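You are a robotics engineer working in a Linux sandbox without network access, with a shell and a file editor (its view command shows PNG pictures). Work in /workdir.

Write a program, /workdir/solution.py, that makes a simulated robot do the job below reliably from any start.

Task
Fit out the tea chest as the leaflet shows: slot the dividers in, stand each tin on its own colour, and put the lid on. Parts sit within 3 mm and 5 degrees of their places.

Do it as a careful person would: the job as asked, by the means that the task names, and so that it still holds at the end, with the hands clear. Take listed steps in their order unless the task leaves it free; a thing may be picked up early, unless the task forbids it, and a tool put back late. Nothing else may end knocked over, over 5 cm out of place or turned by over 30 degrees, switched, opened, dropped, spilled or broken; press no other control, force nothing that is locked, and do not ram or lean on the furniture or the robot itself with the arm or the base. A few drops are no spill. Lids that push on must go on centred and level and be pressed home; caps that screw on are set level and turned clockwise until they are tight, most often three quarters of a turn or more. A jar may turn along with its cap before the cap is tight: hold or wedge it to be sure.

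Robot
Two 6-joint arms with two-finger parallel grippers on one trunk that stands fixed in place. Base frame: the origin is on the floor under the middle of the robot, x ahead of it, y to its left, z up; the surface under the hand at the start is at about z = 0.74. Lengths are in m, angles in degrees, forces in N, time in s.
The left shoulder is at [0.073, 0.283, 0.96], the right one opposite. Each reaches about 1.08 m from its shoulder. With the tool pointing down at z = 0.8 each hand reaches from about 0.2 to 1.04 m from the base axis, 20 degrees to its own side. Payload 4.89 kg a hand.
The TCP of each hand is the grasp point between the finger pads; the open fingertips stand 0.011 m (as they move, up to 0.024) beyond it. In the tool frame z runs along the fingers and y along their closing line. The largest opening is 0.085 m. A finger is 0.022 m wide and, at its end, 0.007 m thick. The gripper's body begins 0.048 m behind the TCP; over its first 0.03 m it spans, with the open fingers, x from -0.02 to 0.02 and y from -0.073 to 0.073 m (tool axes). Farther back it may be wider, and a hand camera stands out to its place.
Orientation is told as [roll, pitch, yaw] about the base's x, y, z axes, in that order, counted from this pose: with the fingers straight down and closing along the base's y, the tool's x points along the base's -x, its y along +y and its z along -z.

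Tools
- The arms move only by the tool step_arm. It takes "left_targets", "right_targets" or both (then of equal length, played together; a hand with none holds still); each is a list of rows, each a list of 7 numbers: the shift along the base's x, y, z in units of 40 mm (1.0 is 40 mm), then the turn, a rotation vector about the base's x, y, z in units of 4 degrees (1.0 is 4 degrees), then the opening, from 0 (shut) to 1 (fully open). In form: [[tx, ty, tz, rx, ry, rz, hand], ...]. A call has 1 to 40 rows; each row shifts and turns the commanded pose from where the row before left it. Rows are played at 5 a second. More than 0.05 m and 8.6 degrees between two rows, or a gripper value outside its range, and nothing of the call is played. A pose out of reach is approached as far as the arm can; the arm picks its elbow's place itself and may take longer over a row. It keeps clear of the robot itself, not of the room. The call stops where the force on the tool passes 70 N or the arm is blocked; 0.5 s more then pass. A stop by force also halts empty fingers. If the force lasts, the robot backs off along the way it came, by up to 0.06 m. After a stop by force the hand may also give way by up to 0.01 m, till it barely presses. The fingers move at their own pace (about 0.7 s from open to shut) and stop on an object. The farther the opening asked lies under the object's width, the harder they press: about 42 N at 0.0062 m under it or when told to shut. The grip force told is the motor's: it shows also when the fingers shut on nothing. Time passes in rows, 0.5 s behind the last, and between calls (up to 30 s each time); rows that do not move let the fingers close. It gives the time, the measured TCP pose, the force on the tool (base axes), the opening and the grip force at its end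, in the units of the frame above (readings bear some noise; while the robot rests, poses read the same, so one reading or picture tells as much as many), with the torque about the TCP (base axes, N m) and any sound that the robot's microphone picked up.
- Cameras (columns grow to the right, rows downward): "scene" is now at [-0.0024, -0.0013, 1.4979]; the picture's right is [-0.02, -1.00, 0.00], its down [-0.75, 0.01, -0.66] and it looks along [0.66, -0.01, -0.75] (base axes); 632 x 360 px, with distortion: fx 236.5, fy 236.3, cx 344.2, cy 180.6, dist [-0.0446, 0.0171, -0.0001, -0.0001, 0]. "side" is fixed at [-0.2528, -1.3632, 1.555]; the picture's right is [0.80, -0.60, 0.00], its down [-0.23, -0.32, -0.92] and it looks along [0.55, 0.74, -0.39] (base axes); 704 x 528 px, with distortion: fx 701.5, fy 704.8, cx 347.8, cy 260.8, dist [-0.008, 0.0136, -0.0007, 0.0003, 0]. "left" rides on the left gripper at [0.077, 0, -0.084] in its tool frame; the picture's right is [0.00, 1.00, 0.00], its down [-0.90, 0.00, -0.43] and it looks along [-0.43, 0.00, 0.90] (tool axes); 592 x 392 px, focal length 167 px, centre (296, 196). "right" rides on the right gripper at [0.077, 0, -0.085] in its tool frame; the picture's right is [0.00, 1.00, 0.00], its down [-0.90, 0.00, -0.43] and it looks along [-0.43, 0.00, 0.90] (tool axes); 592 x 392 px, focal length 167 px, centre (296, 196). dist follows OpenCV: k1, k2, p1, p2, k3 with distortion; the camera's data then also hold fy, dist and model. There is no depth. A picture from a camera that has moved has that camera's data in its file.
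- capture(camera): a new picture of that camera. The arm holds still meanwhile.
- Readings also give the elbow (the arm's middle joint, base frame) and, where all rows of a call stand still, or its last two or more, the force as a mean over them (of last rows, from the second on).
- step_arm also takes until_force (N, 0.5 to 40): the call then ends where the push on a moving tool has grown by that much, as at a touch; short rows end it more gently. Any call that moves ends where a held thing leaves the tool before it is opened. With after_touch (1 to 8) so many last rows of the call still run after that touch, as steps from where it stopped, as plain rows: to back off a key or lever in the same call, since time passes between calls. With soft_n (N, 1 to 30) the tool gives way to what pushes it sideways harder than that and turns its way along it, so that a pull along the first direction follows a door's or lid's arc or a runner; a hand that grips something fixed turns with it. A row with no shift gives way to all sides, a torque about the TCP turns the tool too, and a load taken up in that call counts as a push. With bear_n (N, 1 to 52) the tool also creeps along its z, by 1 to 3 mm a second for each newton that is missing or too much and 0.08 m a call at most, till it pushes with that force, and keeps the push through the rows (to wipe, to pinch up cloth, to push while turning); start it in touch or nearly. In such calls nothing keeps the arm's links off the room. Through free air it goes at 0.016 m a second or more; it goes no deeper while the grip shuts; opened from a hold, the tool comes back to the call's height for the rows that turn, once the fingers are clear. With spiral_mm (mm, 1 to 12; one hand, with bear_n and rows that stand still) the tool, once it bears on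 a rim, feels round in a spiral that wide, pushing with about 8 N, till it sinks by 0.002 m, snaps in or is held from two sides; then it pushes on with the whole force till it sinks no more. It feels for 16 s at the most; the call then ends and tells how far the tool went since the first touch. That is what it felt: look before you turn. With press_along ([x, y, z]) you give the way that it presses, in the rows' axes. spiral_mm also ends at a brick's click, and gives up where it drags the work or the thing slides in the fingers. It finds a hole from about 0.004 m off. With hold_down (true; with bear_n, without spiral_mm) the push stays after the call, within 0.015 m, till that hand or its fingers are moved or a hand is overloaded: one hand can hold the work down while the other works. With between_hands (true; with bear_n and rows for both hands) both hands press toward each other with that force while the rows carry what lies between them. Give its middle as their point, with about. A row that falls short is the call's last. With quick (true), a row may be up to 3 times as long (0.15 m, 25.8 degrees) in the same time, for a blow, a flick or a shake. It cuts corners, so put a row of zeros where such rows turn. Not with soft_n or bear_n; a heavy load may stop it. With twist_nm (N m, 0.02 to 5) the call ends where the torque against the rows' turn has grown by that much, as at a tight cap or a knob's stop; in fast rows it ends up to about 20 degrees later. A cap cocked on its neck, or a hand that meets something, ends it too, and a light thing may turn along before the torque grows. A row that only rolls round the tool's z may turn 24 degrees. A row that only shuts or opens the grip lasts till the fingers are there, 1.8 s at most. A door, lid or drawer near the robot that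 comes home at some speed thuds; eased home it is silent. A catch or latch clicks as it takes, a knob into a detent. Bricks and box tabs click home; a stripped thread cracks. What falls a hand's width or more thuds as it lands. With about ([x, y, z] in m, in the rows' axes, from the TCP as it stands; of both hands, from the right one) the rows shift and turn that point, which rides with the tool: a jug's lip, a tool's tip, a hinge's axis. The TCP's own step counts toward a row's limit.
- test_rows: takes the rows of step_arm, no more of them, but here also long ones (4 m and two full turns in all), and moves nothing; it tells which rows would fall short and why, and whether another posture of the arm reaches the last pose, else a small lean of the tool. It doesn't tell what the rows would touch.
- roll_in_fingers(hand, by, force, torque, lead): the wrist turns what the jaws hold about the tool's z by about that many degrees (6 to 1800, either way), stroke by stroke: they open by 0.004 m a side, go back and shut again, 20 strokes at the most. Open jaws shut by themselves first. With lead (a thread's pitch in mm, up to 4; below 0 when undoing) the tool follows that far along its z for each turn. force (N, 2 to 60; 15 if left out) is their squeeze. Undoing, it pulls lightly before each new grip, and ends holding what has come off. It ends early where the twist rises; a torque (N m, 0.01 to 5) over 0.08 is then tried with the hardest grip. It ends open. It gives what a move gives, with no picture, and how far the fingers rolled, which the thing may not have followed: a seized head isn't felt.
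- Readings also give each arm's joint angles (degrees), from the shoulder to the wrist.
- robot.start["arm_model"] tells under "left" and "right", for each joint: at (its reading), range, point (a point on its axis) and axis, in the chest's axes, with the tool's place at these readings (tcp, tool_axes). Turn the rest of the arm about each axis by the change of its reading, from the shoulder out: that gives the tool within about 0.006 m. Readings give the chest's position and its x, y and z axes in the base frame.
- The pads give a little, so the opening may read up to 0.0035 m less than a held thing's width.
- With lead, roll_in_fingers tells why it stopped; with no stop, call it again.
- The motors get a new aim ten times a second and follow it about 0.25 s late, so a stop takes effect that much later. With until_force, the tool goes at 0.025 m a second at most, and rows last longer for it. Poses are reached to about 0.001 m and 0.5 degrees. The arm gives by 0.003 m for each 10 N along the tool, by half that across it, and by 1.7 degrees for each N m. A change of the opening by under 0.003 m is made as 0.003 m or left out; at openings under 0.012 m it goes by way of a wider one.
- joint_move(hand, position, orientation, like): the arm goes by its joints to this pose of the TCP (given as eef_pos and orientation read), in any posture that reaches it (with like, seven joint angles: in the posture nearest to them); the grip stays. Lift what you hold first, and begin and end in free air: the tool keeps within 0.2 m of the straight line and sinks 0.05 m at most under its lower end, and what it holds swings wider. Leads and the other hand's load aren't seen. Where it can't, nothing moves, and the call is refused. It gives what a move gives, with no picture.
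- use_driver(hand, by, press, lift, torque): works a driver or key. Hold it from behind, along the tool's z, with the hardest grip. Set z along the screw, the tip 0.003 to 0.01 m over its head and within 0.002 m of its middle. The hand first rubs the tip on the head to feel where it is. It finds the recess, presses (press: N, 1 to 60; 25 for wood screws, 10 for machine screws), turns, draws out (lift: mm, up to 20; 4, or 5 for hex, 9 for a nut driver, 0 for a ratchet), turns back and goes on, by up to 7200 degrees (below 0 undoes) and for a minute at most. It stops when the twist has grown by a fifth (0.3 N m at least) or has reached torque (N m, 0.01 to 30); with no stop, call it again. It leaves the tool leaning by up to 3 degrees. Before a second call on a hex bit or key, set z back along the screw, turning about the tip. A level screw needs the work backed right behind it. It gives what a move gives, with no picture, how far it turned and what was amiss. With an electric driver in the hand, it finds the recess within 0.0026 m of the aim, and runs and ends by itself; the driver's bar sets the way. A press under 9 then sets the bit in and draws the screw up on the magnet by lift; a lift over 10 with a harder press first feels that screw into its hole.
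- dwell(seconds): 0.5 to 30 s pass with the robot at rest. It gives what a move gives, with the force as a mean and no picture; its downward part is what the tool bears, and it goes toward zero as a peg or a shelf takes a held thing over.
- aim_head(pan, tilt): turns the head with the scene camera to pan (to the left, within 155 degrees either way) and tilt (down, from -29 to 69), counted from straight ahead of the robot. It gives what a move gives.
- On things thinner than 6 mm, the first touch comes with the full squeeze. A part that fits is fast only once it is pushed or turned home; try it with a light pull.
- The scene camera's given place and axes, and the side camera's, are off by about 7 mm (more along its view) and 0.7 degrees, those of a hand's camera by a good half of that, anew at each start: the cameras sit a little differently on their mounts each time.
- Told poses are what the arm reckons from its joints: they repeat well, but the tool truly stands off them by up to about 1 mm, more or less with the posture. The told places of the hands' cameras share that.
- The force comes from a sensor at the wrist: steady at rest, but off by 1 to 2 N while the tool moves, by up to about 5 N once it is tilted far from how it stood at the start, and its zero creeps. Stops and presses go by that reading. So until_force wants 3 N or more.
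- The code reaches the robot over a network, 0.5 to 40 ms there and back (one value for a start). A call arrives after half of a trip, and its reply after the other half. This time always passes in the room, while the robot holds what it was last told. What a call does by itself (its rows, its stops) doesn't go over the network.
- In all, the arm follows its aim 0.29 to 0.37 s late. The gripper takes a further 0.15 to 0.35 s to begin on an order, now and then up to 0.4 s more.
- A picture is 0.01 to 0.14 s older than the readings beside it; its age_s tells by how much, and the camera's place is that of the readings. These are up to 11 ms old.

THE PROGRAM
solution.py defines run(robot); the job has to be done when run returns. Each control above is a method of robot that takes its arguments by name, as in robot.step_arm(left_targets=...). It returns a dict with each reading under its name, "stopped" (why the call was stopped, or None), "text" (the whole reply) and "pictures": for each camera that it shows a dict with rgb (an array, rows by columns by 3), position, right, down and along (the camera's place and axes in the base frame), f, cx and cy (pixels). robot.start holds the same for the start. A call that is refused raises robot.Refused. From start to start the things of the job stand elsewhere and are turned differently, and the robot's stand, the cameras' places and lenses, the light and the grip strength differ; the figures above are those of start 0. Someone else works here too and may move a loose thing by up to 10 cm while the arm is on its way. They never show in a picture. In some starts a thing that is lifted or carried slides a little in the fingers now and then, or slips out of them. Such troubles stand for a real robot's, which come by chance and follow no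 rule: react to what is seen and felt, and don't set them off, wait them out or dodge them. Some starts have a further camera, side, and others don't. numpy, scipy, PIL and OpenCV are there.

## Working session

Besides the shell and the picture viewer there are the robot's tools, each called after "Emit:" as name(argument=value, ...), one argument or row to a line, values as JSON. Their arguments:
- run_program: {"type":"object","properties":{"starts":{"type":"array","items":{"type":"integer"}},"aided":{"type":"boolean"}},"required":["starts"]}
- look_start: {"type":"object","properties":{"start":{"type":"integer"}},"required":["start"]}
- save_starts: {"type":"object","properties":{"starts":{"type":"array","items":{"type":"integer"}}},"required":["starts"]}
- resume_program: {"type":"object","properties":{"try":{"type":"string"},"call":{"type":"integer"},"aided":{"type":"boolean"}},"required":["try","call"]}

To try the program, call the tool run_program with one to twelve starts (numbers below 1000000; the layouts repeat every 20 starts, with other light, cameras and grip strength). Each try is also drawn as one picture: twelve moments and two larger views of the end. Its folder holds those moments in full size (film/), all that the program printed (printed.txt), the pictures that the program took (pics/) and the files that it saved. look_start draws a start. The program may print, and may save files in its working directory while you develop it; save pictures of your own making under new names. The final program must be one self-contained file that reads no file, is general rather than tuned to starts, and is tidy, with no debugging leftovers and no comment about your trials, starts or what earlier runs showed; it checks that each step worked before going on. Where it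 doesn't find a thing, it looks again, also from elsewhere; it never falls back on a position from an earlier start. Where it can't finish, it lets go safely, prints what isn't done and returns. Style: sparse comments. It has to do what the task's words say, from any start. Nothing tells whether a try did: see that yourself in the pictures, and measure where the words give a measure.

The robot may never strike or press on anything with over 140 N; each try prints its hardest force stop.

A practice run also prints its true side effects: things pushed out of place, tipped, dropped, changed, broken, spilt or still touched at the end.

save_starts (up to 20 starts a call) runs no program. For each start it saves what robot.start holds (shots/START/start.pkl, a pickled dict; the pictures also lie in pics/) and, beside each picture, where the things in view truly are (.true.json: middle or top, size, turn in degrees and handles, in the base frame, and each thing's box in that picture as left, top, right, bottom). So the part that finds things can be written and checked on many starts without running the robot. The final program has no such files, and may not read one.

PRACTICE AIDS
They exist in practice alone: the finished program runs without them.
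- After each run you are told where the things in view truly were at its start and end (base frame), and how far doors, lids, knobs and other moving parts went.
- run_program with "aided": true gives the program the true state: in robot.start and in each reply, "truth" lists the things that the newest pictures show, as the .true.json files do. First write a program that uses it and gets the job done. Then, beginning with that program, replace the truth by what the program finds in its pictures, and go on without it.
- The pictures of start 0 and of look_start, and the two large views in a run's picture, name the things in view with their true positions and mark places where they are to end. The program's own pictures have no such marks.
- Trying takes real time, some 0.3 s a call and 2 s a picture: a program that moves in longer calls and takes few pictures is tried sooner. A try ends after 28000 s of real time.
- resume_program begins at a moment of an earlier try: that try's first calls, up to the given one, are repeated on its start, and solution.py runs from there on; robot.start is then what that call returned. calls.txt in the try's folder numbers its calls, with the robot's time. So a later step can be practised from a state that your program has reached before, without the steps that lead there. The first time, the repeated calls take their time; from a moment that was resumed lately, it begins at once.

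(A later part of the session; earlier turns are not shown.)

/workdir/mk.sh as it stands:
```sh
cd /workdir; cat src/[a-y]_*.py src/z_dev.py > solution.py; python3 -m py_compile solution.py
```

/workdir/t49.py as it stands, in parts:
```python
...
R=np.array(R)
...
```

Emit:
run_program(
  starts=[110,111,112,113,114,115,116,117,118,119],
)

```text
start 110: the program ran to its end; ended at 747 s after 389 calls; force stops 0; side effects: none; picture: runs/039_start110/film.png
truly, at the start (base frame, m): tea chest middle [0.653, 0.104, 0.761], turned -93.0 degrees; long divider middle [0.712, -0.076, 0.76], turned 2.0 degrees; short divider middle [0.713, -0.132, 0.76], turned 2.0 degrees; long divider middle [0.713, -0.104, 0.76], turned 2.0 degrees; short divider middle [0.714, -0.16, 0.76], turned 2.0 degrees; rooibos tin middle [0.673, 0.284, 0.772], turned 157.0 degrees; ginger tin middle [0.572, 0.45, 0.772], turned -109.0 degrees; camomile tin middle [0.735, 0.388, 0.772], turned -58.0 degrees; mint tin middle [0.587, 0.295, 0.772], turned -75.0 degrees; sencha tin middle [0.743, 0.31, 0.772], turned -109.0 degrees; assam tin middle [0.65, 0.458, 0.772], turned -58.0 degrees; berry tin middle [0.58, 0.373, 0.772], turned -92.0 degrees; rose tin middle [0.728, 0.465, 0.772], turned -75.0 degrees; oolong tin middle [0.658, 0.38, 0.772], turned -109.0 degrees; glazed lid middle [0.717, -0.281, 0.776], turned -88.0 degrees; cream tray middle [0.658, 0.38, 0.747], turned -84.0 degrees
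truly, at the end (base frame, m): tea chest middle [0.727, 0.125, 0.761], turned -106.0 degrees; long divider middle [0.755, 0.117, 0.764], turned 74.0 degrees; short divider middle [0.719, 0.096, 0.764], turned -16.0 degrees; long divider middle [0.699, 0.133, 0.764], turned 74.0 degrees; short divider middle [0.736, 0.155, 0.764], turned -16.0 degrees; rooibos tin middle [0.8, 0.17, 0.776], turned -107.0 degrees; ginger tin middle [0.784, 0.109, 0.776], turned -106.0 degrees; camomile tin middle [0.766, 0.05, 0.776], turned -106.0 degrees; mint tin middle [0.745, 0.185, 0.776], turned -108.0 degrees; sencha tin middle [0.728, 0.125, 0.776], turned -106.0 degrees; assam tin middle [0.711, 0.066, 0.776], turned -107.0 degrees; berry tin middle [0.688, 0.201, 0.776], turned -106.0 degrees; rose tin middle [0.673, 0.141, 0.776], turned -107.0 degrees; oolong tin middle [0.654, 0.082, 0.776], turned -107.0 degrees; glazed lid middle [0.728, 0.125, 0.806], turned -106.0 degrees; cream tray middle [0.658, 0.38, 0.747], turned -84.0 degrees
Setback: the views of the chest don't agree.

start 111: the program ran to its end; ended at 770 s after 386 calls; force stops 0; side effects: none; picture: runs/039_start111/film.png
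truly, at the start (base frame, m): tea chest middle [0.517, 0.108, 0.761], turned -102.0 degrees; long divider middle [0.639, -0.092, 0.76], turned -7.0 degrees; short divider middle [0.632, -0.148, 0.76], turned -7.0 degrees; long divider middle [0.636, -0.12, 0.76], turned -7.0 degrees; short divider middle [0.629, -0.175, 0.76], turned -7.0 degrees; rooibos tin middle [0.603, 0.302, 0.772], turned -100.0 degrees; ginger tin middle [0.528, 0.469, 0.772], turned -116.0 degrees; camomile tin middle [0.698, 0.388, 0.772], turned 18.0 degrees; mint tin middle [0.504, 0.305, 0.772], turned -31.0 degrees; sencha tin middle [0.67, 0.294, 0.772], turned -168.0 degrees; assam tin middle [0.606, 0.467, 0.772], turned -65.0 degrees; berry tin middle [0.526, 0.391, 0.772], turned -99.0 degrees; rose tin middle [0.684, 0.465, 0.772], turned -82.0 degrees; oolong tin middle [0.604, 0.389, 0.772], turned -116.0 degrees; glazed lid middle [0.614, -0.295, 0.776], turned -97.0 degrees; cream tray middle [0.604, 0.389, 0.747], turned -91.0 degrees
truly, at the end (base frame, m): tea chest middle [0.517, 0.108, 0.761], turned -102.0 degrees; long divider middle [0.546, 0.102, 0.764], turned 78.0 degrees; short divider middle [0.511, 0.077, 0.764], turned -12.0 degrees; long divider middle [0.489, 0.113, 0.764], turned 78.0 degrees; short divider middle [0.524, 0.138, 0.764], turned -12.0 degrees; rooibos tin middle [0.587, 0.156, 0.776], turned -101.0 degrees; ginger tin middle [0.575, 0.095, 0.776], turned -101.0 degrees; camomile tin middle [0.562, 0.036, 0.776], turned -102.0 degrees; mint tin middle [0.53, 0.169, 0.776], turned -102.0 degrees; sencha tin middle [0.517, 0.108, 0.776], turned -102.0 degrees; assam tin middle [0.505, 0.048, 0.776], turned -103.0 degrees; berry tin middle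 [0.473, 0.18, 0.776], turned -101.0 degrees; rose tin middle [0.46, 0.118, 0.776], turned -102.0 degrees; oolong tin middle [0.448, 0.059, 0.776], turned -101.0 degrees; glazed lid middle [0.517, 0.107, 0.806], turned -102.0 degrees; cream tray middle [0.604, 0.389, 0.747], turned -91.0 degrees
Setback: the sencha tin has been moved.

start 112: the program ran to its end; ended at 704 s after 367 calls; force stops 0; side effects: none; picture: runs/039_start112/film.png
truly, at the start (base frame, m): tea chest middle [0.57, 0.011, 0.761], turned -92.0 degrees; long divider middle [0.647, -0.172, 0.76], turned 3.0 degrees; short divider middle [0.65, -0.228, 0.76], turned 3.0 degrees; long divider middle [0.649, -0.2, 0.76], turned 3.0 degrees; short divider middle [0.651, -0.256, 0.76], turned 3.0 degrees; rooibos tin middle [0.631, 0.189, 0.772], turned -99.0 degrees; ginger tin middle [0.557, 0.347, 0.772], turned -116.0 degrees; camomile tin middle [0.711, 0.266, 0.772], turned -65.0 degrees; mint tin middle [0.553, 0.191, 0.772], turned -82.0 degrees; sencha tin middle [0.705, 0.167, 0.772], turned -46.0 degrees; assam tin middle [0.635, 0.345, 0.772], turned -65.0 degrees; berry tin middle [0.555, 0.269, 0.772], turned -99.0 degrees; rose tin middle [0.713, 0.344, 0.772], turned -82.0 degrees; oolong tin middle [0.633, 0.267, 0.772], turned -116.0 degrees; glazed lid middle [0.657, -0.377, 0.776], turned -87.0 degrees; cream tray middle [0.633, 0.267, 0.747], turned -91.0 degrees
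truly, at the end (base frame, m): tea chest middle [0.57, 0.011, 0.761], turned -92.0 degrees; long divider middle [0.599, 0.011, 0.764], turned 88.0 degrees; short divider middle [0.57, -0.02, 0.764], turned -2.0 degrees; long divider middle [0.541, 0.012, 0.764], turned 88.0 degrees; short divider middle [0.571, 0.043, 0.764], turned -2.0 degrees; rooibos tin middle [0.63, 0.072, 0.776], turned -92.0 degrees; ginger tin middle [0.629, 0.011, 0.776], turned -92.0 degrees; camomile tin middle [0.627, -0.053, 0.776], turned -92.0 degrees; mint tin middle [0.572, 0.074, 0.776], turned -92.0 degrees; sencha tin middle [0.57, 0.01, 0.776], turned -92.0 degrees; assam tin middle [0.57, -0.05, 0.776], turned -91.0 degrees; berry tin middle [0.514, 0.075, 0.776], turned -92.0 degrees; rose tin middle [0.513, 0.013, 0.776], turned -92.0 degrees; oolong tin middle [0.511, -0.049, 0.776], turned -92.0 degrees; glazed lid middle [0.571, 0.012, 0.806], turned -92.0 degrees; cream tray middle [0.633, 0.267, 0.747], turned -91.0 degrees
Setback: the rooibos tin has been moved.

start 113: the program ran to its end; ended at 697 s after 360 calls; force stops 0; side effects: none; picture: runs/039_start113/film.png
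truly, at the start (base frame, m): tea chest middle [0.612, -0.02, 0.761], turned -99.0 degrees; long divider middle [0.643, -0.207, 0.76], turned -12.0 degrees; short divider middle [0.632, -0.262, 0.76], turned -12.0 degrees; long divider middle [0.638, -0.235, 0.76], turned -12.0 degrees; short divider middle [0.626, -0.29, 0.76], turned -12.0 degrees; rooibos tin middle [0.628, 0.19, 0.772], turned -93.0 degrees; ginger tin middle [0.536, 0.338, 0.772], turned -110.0 degrees; camomile tin middle [0.699, 0.275, 0.772], turned -59.0 degrees; mint tin middle [0.551, 0.183, 0.772], turned -76.0 degrees; sencha tin middle [0.457, 0.155, 0.768], turned 73.0 degrees; assam tin middle [0.614, 0.345, 0.772], turned -59.0 degrees; berry tin middle [0.543, 0.26, 0.772], turned -93.0 degrees; rose tin middle [0.691, 0.353, 0.772], turned -76.0 degrees; oolong tin middle [0.621, 0.268, 0.772], turned -110.0 degrees; glazed lid middle [0.601, -0.408, 0.776], turned -102.0 degrees; cream tray middle [0.621, 0.268, 0.747], turned -85.0 degrees
truly, at the end (base frame, m): tea chest middle [0.613, -0.02, 0.761], turned -99.0 degrees; long divider middle [0.642, -0.025, 0.764], turned 81.0 degrees; short divider middle [0.609, -0.051, 0.764], turned -9.0 degrees; long divider middle [0.585, -0.016, 0.764], turned 81.0 degrees; short divider middle [0.618, 0.01, 0.764], turned -9.0 degrees; rooibos tin middle [0.68, 0.032, 0.776], turned -99.0 degrees; ginger tin middle [0.671, -0.028, 0.776], turned -99.0 degrees; camomile tin middle [0.661, -0.091, 0.776], turned -99.0 degrees; mint tin middle [0.623, 0.04, 0.776], turned -99.0 degrees; sencha tin middle [0.613, -0.019, 0.776], turned -99.0 degrees; assam tin middle [0.604, -0.081, 0.776], turned -99.0 degrees; berry tin middle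 [0.565, 0.051, 0.776], turned -99.0 degrees; rose tin middle [0.556, -0.011, 0.776], turned -100.0 degrees; oolong tin middle [0.546, -0.073, 0.776], turned -99.0 degrees; glazed lid middle [0.614, -0.02, 0.806], turned -99.0 degrees; black tray middle [0.614, -0.349, 0.747], turned -102.0 degrees

start 114: the program ran to its end; ended at 717 s after 367 calls; force stops 0; side effects: none; picture: runs/039_start114/film.png
truly, at the start (base frame, m): tea chest middle [0.649, 0.062, 0.761], turned -83.0 degrees; long divider middle [0.678, -0.124, 0.76], turned -3.0 degrees; short divider middle [0.674, -0.18, 0.76], turned -3.0 degrees; long divider middle [0.676, -0.152, 0.76], turned -3.0 degrees; short divider middle [0.673, -0.208, 0.76], turned -3.0 degrees; rooibos tin middle [0.63, 0.281, 0.772], turned -99.0 degrees; ginger tin middle [0.555, 0.438, 0.772], turned -116.0 degrees; camomile tin middle [0.709, 0.358, 0.772], turned -65.0 degrees; mint tin middle [0.549, 0.261, 0.772], turned 121.0 degrees; sencha tin middle [0.714, 0.27, 0.772], turned -102.0 degrees; assam tin middle [0.633, 0.437, 0.772], turned -65.0 degrees; berry tin middle [0.553, 0.36, 0.772], turned -99.0 degrees; rose tin middle [0.711, 0.436, 0.772], turned -82.0 degrees; oolong tin middle [0.631, 0.359, 0.772], turned -116.0 degrees; glazed lid middle [0.666, -0.328, 0.776], turned -93.0 degrees; cream tray middle [0.631, 0.359, 0.747], turned -91.0 degrees
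truly, at the end (base frame, m): tea chest middle [0.649, 0.062, 0.761], turned -83.0 degrees; long divider middle [0.678, 0.066, 0.764], turned -82.0 degrees; short divider middle [0.653, 0.031, 0.764], turned 8.0 degrees; long divider middle [0.62, 0.058, 0.764], turned -82.0 degrees; short divider middle [0.645, 0.093, 0.764], turned 8.0 degrees; rooibos tin middle [0.7, 0.132, 0.776], turned -82.0 degrees; ginger tin middle [0.706, 0.069, 0.776], turned -83.0 degrees; camomile tin middle [0.714, 0.007, 0.776], turned -83.0 degrees; mint tin middle [0.643, 0.123, 0.776], turned -82.0 degrees; sencha tin middle [0.65, 0.062, 0.776], turned -83.0 degrees; assam tin middle [0.658, 0.001, 0.776], turned -83.0 degrees; berry tin middle [0.584, 0.116, 0.776], turned -83.0 degrees; rose tin middle [0.593, 0.054, 0.776], turned -83.0 degrees; oolong tin middle [0.6, -0.007, 0.776], turned -83.0 degrees; glazed lid middle [0.65, 0.062, 0.806], turned -83.0 degrees; cream tray middle [0.631, 0.359, 0.747], turned -91.0 degrees

start 115: the program ran to its end; ended at 719 s after 360 calls; force stops 0; side effects: none; picture: runs/039_start115/film.png
truly, at the start (base frame, m): tea chest middle [0.664, -0.003, 0.761], turned -91.0 degrees; long divider middle [0.693, -0.207, 0.76], turned -21.0 degrees; short divider middle [0.673, -0.259, 0.76], turned -21.0 degrees; long divider middle [0.683, -0.233, 0.76], turned -21.0 degrees; short divider middle [0.663, -0.285, 0.76], turned -21.0 degrees; rooibos tin middle [0.506, 0.148, 0.768], turned 124.0 degrees; ginger tin middle [0.568, 0.343, 0.772], turned -112.0 degrees; camomile tin middle [0.748, 0.283, 0.772], turned 84.0 degrees; mint tin middle [0.577, 0.187, 0.772], turned -78.0 degrees; sencha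 tin middle [0.733, 0.197, 0.772], turned -112.0 degrees; assam tin middle [0.646, 0.348, 0.772], turned -61.0 degrees; berry tin middle [0.619, 0.268, 0.772], turned -157.0 degrees; rose tin middle [0.723, 0.352, 0.772], turned -78.0 degrees; oolong tin middle [0.645, 0.193, 0.772], turned 11.0 degrees; glazed lid middle [0.62, -0.398, 0.776], turned -111.0 degrees; cream tray middle [0.65, 0.27, 0.747], turned -87.0 degrees
truly, at the end (base frame, m): tea chest middle [0.664, -0.005, 0.761], turned -90.0 degrees; long divider middle [0.693, -0.005, 0.764], turned 90.0 degrees; short divider middle [0.663, -0.036, 0.764], turned 0.0 degrees; long divider middle [0.635, -0.005, 0.764], turned 90.0 degrees; short divider middle [0.664, 0.026, 0.764], turned 0.0 degrees; rooibos tin middle [0.722, 0.056, 0.776], turned -91.0 degrees; ginger tin middle [0.723, -0.004, 0.776], turned -90.0 degrees; camomile tin middle [0.722, -0.067, 0.776], turned -89.0 degrees; mint tin middle [0.665, 0.057, 0.776], turned -90.0 degrees; sencha tin middle [0.664, -0.005, 0.776], turned -91.0 degrees; assam tin middle [0.664, -0.067, 0.776], turned -91.0 degrees; berry tin middle [0.607, 0.057, 0.776], turned -90.0 degrees; rose tin middle [0.607, -0.005, 0.776], turned -91.0 degrees; oolong tin middle [0.606, -0.067, 0.776], turned -90.0 degrees; glazed lid middle [0.665, -0.005, 0.806], turned -90.0 degrees; black tray middle [0.641, -0.342, 0.747], turned -111.0 degrees

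start 116: the program ran to its end; ended at 709 s after 350 calls; force stops 0; side effects: none; picture: runs/039_start116/film.png
truly, at the start (base frame, m): tea chest middle [0.557, -0.011, 0.761], turned -89.0 degrees; long divider middle [0.59, -0.177, 0.76], turned -6.0 degrees; short divider middle [0.584, -0.232, 0.76], turned -6.0 degrees; long divider middle [0.587, -0.204, 0.76], turned -6.0 degrees; short divider middle [0.581, -0.26, 0.76], turned -6.0 degrees; rooibos tin middle [0.59, 0.226, 0.772], turned -95.0 degrees; ginger tin middle [0.504, 0.377, 0.772], turned -112.0 degrees; camomile tin middle [0.664, 0.308, 0.772], turned -61.0 degrees; mint tin middle [0.512, 0.222, 0.772], turned -78.0 degrees; sencha tin middle [0.668, 0.23, 0.772], turned -112.0 degrees; assam tin middle [0.582, 0.381, 0.772], turned -61.0 degrees; berry tin middle [0.508, 0.3, 0.772], turned -95.0 degrees; rose tin middle [0.66, 0.385, 0.772], turned -78.0 degrees; oolong tin middle [0.586, 0.304, 0.772], turned -112.0 degrees; glazed lid middle [0.569, -0.381, 0.776], turned -96.0 degrees; black tray middle [0.575, -0.321, 0.747], turned -96.0 degrees
truly, at the end (base frame, m): tea chest middle [0.48, 0.043, 0.761], turned -89.0 degrees; long divider middle [0.509, 0.043, 0.764], turned -89.0 degrees; short divider middle [0.481, 0.012, 0.764], turned 1.0 degrees; long divider middle [0.451, 0.042, 0.764], turned -89.0 degrees; short divider middle [0.48, 0.074, 0.764], turned 1.0 degrees; rooibos tin middle [0.536, 0.106, 0.776], turned -89.0 degrees; ginger tin middle [0.539, 0.044, 0.776], turned -89.0 degrees; camomile tin middle [0.54, -0.018, 0.776], turned -88.0 degrees; mint tin middle [0.48, 0.103, 0.776], turned -89.0 degrees; sencha tin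 middle [0.481, 0.044, 0.776], turned -89.0 degrees; assam tin middle [0.481, -0.019, 0.776], turned -89.0 degrees; berry tin middle [0.421, 0.104, 0.776], turned -89.0 degrees; rose tin middle [0.422, 0.041, 0.776], turned -88.0 degrees; oolong tin middle [0.425, -0.02, 0.776], turned -89.0 degrees; glazed lid middle [0.481, 0.043, 0.806], turned -89.0 degrees; black tray middle [0.575, -0.321, 0.747], turned -96.0 degrees
Setback: the views of the chest don't agree.

start 117: the program ran to its end; ended at 1050 s after 520 calls; force stops 0; side effects: none; picture: runs/039_start117/film.png
truly, at the start (base frame, m): tea chest middle [0.624, 0.007, 0.761], turned -96.0 degrees; long divider middle [0.682, -0.176, 0.76], turned -4.0 degrees; short divider middle [0.679, -0.232, 0.76], turned -4.0 degrees; long divider middle [0.68, -0.204, 0.76], turned -4.0 degrees; short divider middle [0.677, -0.26, 0.76], turned -4.0 degrees; rooibos tin middle [0.656, 0.227, 0.772], turned -3.0 degrees; ginger tin middle [0.6, 0.383, 0.772], turned -122.0 degrees; camomile tin middle [0.752, 0.295, 0.772], turned 111.0 degrees; mint tin middle [0.581, 0.228, 0.772], turned -88.0 degrees; sencha tin middle [0.736, 0.209, 0.772], turned -122.0 degrees; assam tin middle [0.677, 0.373, 0.772], turned -71.0 degrees; berry tin middle [0.59, 0.306, 0.772], turned -105.0 degrees; rose tin middle [0.755, 0.364, 0.772], turned -88.0 degrees; oolong tin middle [0.668, 0.296, 0.772], turned -122.0 degrees; glazed lid middle [0.668, -0.38, 0.776], turned -94.0 degrees; cream tray middle [0.668, 0.296, 0.747], turned -97.0 degrees
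truly, at the end (base frame, m): tea chest middle [0.624, 0.007, 0.761], turned -96.0 degrees; long divider middle [0.653, 0.004, 0.764], turned 84.0 degrees; short divider middle [0.621, -0.024, 0.764], turned -6.0 degrees; long divider middle [0.595, 0.01, 0.764], turned 84.0 degrees; short divider middle [0.627, 0.038, 0.764], turned -6.0 degrees; rooibos tin middle [0.689, 0.062, 0.776], turned -95.0 degrees; ginger tin middle [0.682, 0.001, 0.776], turned -96.0 degrees; camomile tin middle [0.675, -0.062, 0.776], turned -97.0 degrees; mint tin middle [0.629, 0.068, 0.776], turned -96.0 degrees; sencha tin middle [0.624, 0.005, 0.776], turned -96.0 degrees; assam tin middle [0.616, -0.055, 0.776], turned -96.0 degrees; berry tin middle [0.573, 0.075, 0.776], turned -95.0 degrees; rose tin middle [0.566, 0.012, 0.776], turned -96.0 degrees; oolong tin middle [0.561, -0.049, 0.776], turned -96.0 degrees; glazed lid middle [0.623, 0.007, 0.806], turned -96.0 degrees; cream tray middle [0.668, 0.296, 0.747], turned -97.0 degrees
Setback: a part slipped out of the left hand.
Setback: a part slipped out of the left hand.
Setback: a part slipped out of the left hand.

start 118: the program ran to its end; ended at 705 s after 361 calls; force stops 0; side effects: none; picture: runs/039_start118/film.png
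truly, at the start (base frame, m): tea chest middle [0.617, -0.014, 0.761], turned -92.0 degrees; long divider middle [0.654, -0.176, 0.76], turned -1.0 degrees; short divider middle [0.653, -0.232, 0.76], turned -1.0 degrees; long divider middle [0.654, -0.204, 0.76], turned -1.0 degrees; short divider middle [0.653, -0.26, 0.76], turned -1.0 degrees; rooibos tin middle [0.647, 0.253, 0.772], turned -94.0 degrees; ginger tin middle [0.586, 0.34, 0.772], turned -120.0 degrees; camomile tin middle [0.647, 0.184, 0.772], turned 16.0 degrees; mint tin middle [0.574, 0.163, 0.772], turned 60.0 degrees; sencha tin middle [0.728, 0.171, 0.772], turned -120.0 degrees; assam tin middle [0.664, 0.333, 0.772], turned -69.0 degrees; berry tin middle [0.584, 0.239, 0.772], turned 6.0 degrees; rose tin middle [0.742, 0.326, 0.772], turned -86.0 degrees; oolong tin middle [0.502, 0.252, 0.768], turned 66.0 degrees; glazed lid middle [0.651, -0.381, 0.776], turned -91.0 degrees; cream tray middle [0.657, 0.256, 0.747], turned -95.0 degrees
truly, at the end (base frame, m): tea chest middle [0.617, -0.014, 0.761], turned -92.0 degrees; long divider middle [0.646, -0.015, 0.764], turned 89.0 degrees; short divider middle [0.616, -0.045, 0.764], turned -1.0 degrees; long divider middle [0.588, -0.013, 0.764], turned 88.0 degrees; short divider middle [0.618, 0.017, 0.764], turned -2.0 degrees; rooibos tin middle [0.677, 0.046, 0.776], turned -92.0 degrees; ginger tin middle [0.676, -0.016, 0.776], turned -91.0 degrees; camomile tin middle [0.674, -0.079, 0.776], turned -92.0 degrees; mint tin middle [0.619, 0.047, 0.776], turned -91.0 degrees; sencha tin middle [0.617, -0.015, 0.776], turned -91.0 degrees; assam tin middle [0.616, -0.076, 0.776], turned -91.0 degrees; berry tin middle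 [0.561, 0.049, 0.776], turned -92.0 degrees; rose tin middle [0.559, -0.011, 0.776], turned -92.0 degrees; oolong tin middle [0.559, -0.075, 0.776], turned -91.0 degrees; glazed lid middle [0.618, -0.014, 0.806], turned -92.0 degrees; black tray middle [0.652, -0.321, 0.747], turned -91.0 degrees
Setback: the oolong tin has been moved.

start 119: the program ran to its end; ended at 690 s after 344 calls; force stops 0; side effects: none; picture: runs/039_start119/film.png
truly, at the start (base frame, m): tea chest middle [0.566, -0.002, 0.761], turned -87.0 degrees; long divider middle [0.576, -0.173, 0.76], turned -2.0 degrees; short divider middle [0.575, -0.229, 0.76], turned -2.0 degrees; long divider middle [0.576, -0.201, 0.76], turned -2.0 degrees; short divider middle [0.574, -0.257, 0.76], turned -2.0 degrees; rooibos tin middle [0.658, 0.178, 0.772], turned -99.0 degrees; ginger tin middle [0.584, 0.336, 0.772], turned -116.0 degrees; camomile tin middle [0.738, 0.254, 0.772], turned -65.0 degrees; mint tin middle [0.508, 0.298, 0.768], turned 167.0 degrees; sencha tin middle [0.756, 0.162, 0.772], turned 65.0 degrees; assam tin middle [0.662, 0.334, 0.772], turned -65.0 degrees; berry tin middle [0.582, 0.258, 0.772], turned -99.0 degrees; rose tin middle [0.74, 0.332, 0.772], turned -82.0 degrees; oolong tin middle [0.577, 0.19, 0.772], turned 141.0 degrees; glazed lid middle [0.57, -0.378, 0.776], turned -92.0 degrees; cream tray middle [0.66, 0.256, 0.747], turned -91.0 degrees
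truly, at the end (base frame, m): tea chest middle [0.566, -0.002, 0.761], turned -87.0 degrees; long divider middle [0.595, 0.0, 0.764], turned -87.0 degrees; short divider middle [0.568, -0.032, 0.764], turned 3.0 degrees; long divider middle [0.537, -0.003, 0.764], turned -87.0 degrees; short divider middle [0.565, 0.029, 0.764], turned 3.0 degrees; rooibos tin middle [0.622, 0.063, 0.776], turned -88.0 degrees; ginger tin middle [0.624, 0.002, 0.776], turned -87.0 degrees; camomile tin middle [0.627, -0.061, 0.776], turned -88.0 degrees; mint tin middle [0.564, 0.06, 0.776], turned -87.0 degrees; sencha tin middle [0.566, -0.002, 0.776], turned -88.0 degrees; assam tin middle [0.569, -0.065, 0.776], turned -88.0 degrees; berry tin middle [0.506, 0.058, 0.776], turned -88.0 degrees; rose tin middle [0.509, -0.006, 0.776], turned -87.0 degrees; oolong tin middle [0.51, -0.066, 0.776], turned -87.0 degrees; glazed lid middle [0.567, -0.001, 0.806], turned -87.0 degrees; black tray middle [0.572, -0.318, 0.747], turned -92.0 degrees
```

```bash
cd /workdir; ls runs/039_start117 runs/039_start117/film; cat runs/039_start117/printed.txt; python3 - <<'E'
import numpy as np
names='rooibos ginger camomile mint sencha assam berry rose oolong'.split()
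cr=dict(camomile=(1,1),ginger=(0,1),rooibos=(-1,1),assam=(1,0),sencha=(0,0),mint=(-1,0),oolong=(1,-1),rose=(0,-1),berry=(-1,-1))
D={110:((727,125,-106),[800,170,784,109,766,50,745,185,728,125,711,66,688,201,673,141,654,82]),
111:((517,108,-102),[587,156,575,95,562,36,530,169,517,108,505,48,473,180,460,118,448,59]),
112:((570,11,-92),[630,72,629,11,627,-53,572,74,570,10,570,-50,514,75,513,13,511,-49]),
113:((613,-20,-99),[680,32,671,-28,661,-91,623,40,613,-19,604,-81,565,51,556,-11,546,-73]),
114:((649,62,-83),[700,132,706,69,714,7,643,123,650,62,658,1,584,116,593,54,600,-7]),
115:((664,-5,-90),[722,56,723,-4,722,-67,665,57,664,-5,664,-67,607,57,607,-5,606,-67]),
116:((480,43,-89),[536,106,539,44,540,-18,480,103,481,44,481,-19,421,104,422,41,425,-20]),
117:((624,7,-96),[689,62,682,1,675,-62,629,68,624,5,616,-55,573,75,566,12,561,-49]),
118:((617,-14,-92),[677,46,676,-16,674,-79,619,47,617,-15,616,-76,561,49,559,-11,559,-75]),
119:((566,-2,-87),[622,63,624,2,627,-61,564,60,566,-2,569,-65,506,58,509,-6,510,-66])}
for s,((x,y,a),t) in D.items():
    a=np.radians(a);R=np.array([[np.cos(a),-np.sin(a)],[np.sin(a),np.cos(a)]]);t=np.reshape(t,(9,2))
    e=[np.linalg.norm(R.T@(p-(x,y))-np.multiply(cr[n],(62,58))) for n,p in zip(names,t)]
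    print(s,np.round(e,1))
E
```

```text
runs/039_start117:
calls.txt
film
film.png
pics
printed.txt
solution.py

runs/039_start117/film:
00_0s.png
01_43s.png
02_79s.png
03_130s.png
04_188s.png
05_246s.png
06_343s.png
07_442s.png
08_609s.png
09_834s.png
10_929s.png
11_1050s.png
Setback: a part slipped out of the left hand.
Setback: a part slipped out of the left hand.
Setback: a part slipped out of the left hand.
110 [1.4 1.2 0.7 1.  1.  1.2 0.5 1.8 0.6]
111 [0.7 1.6 1.4 0.4 0.  1.1 0.7 2.1 0.7]
112 [1.1 2.3 1.2 1.1 1.  2.4 0.2 1.  1.1]
113 [0.2 1.3 0.8 1.3 1.  0.7 0.8 0.3 0.8]
114 [1.7 0.6 0.5 1.6 1.  1.5 0.5 1.8 1.1]
115 [1.  1.4 0.  1.  0.  0.  1.  1.  0. ]
116 [0.9 1.  0.9 2.3 1.4 0.1 0.1 1.  1.9]
117 [1.  0.3 1.3 1.6 2.  1.6 0.3 1.1 1.2]
118 [0.1 1.  1.6 1.  1.  1.2 1.  1.  2.4]
119 [1.3 1.  0.2 1.2 0.  1.1 1.6 1.3 1.6]
```

View /workdir/runs/039_start117/film.png

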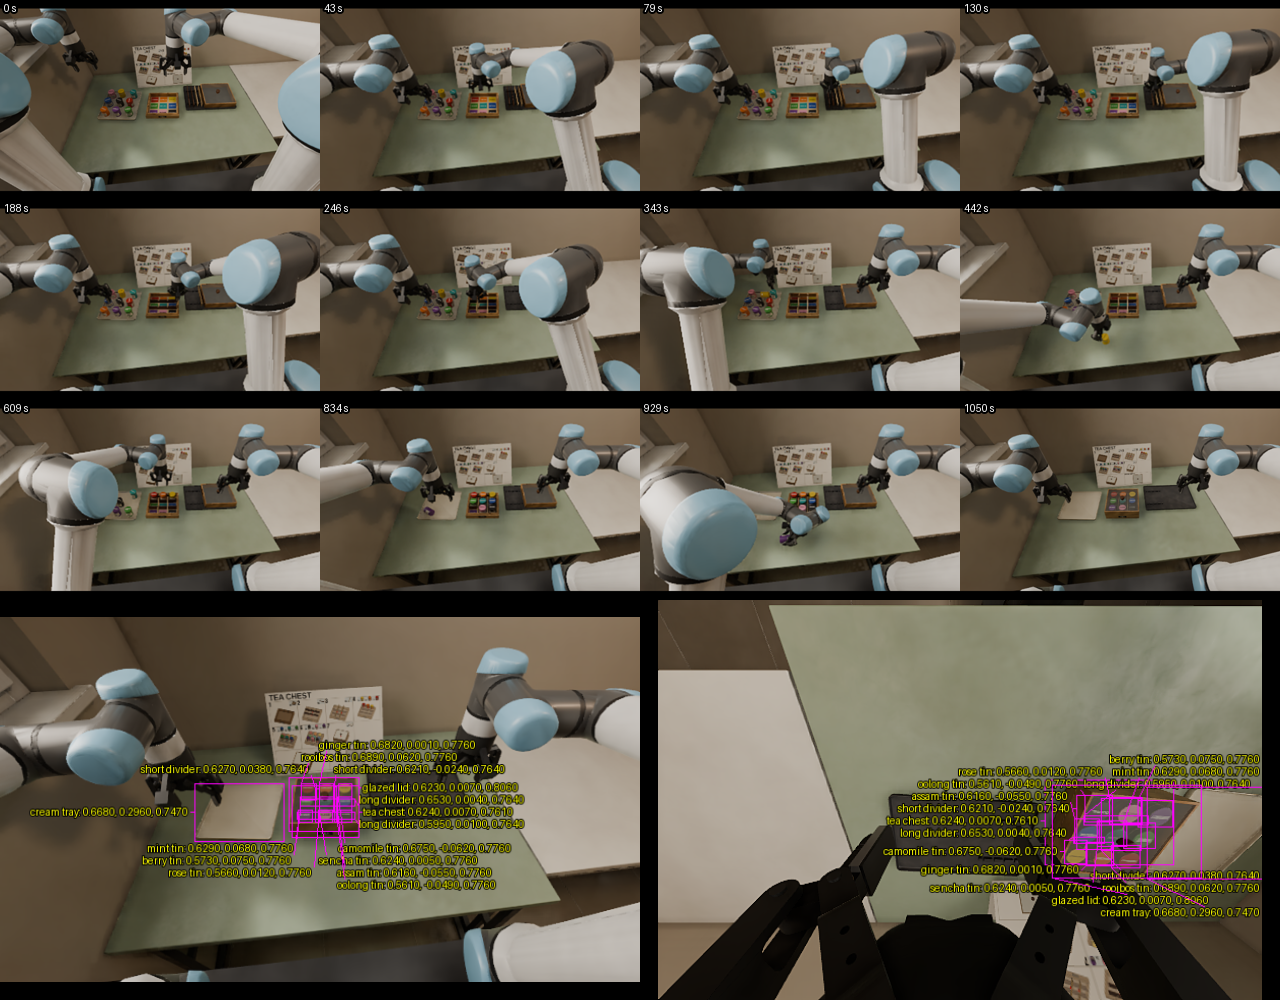

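```bash
cd /workdir && sh mk.sh
```

```text
(no output)
```

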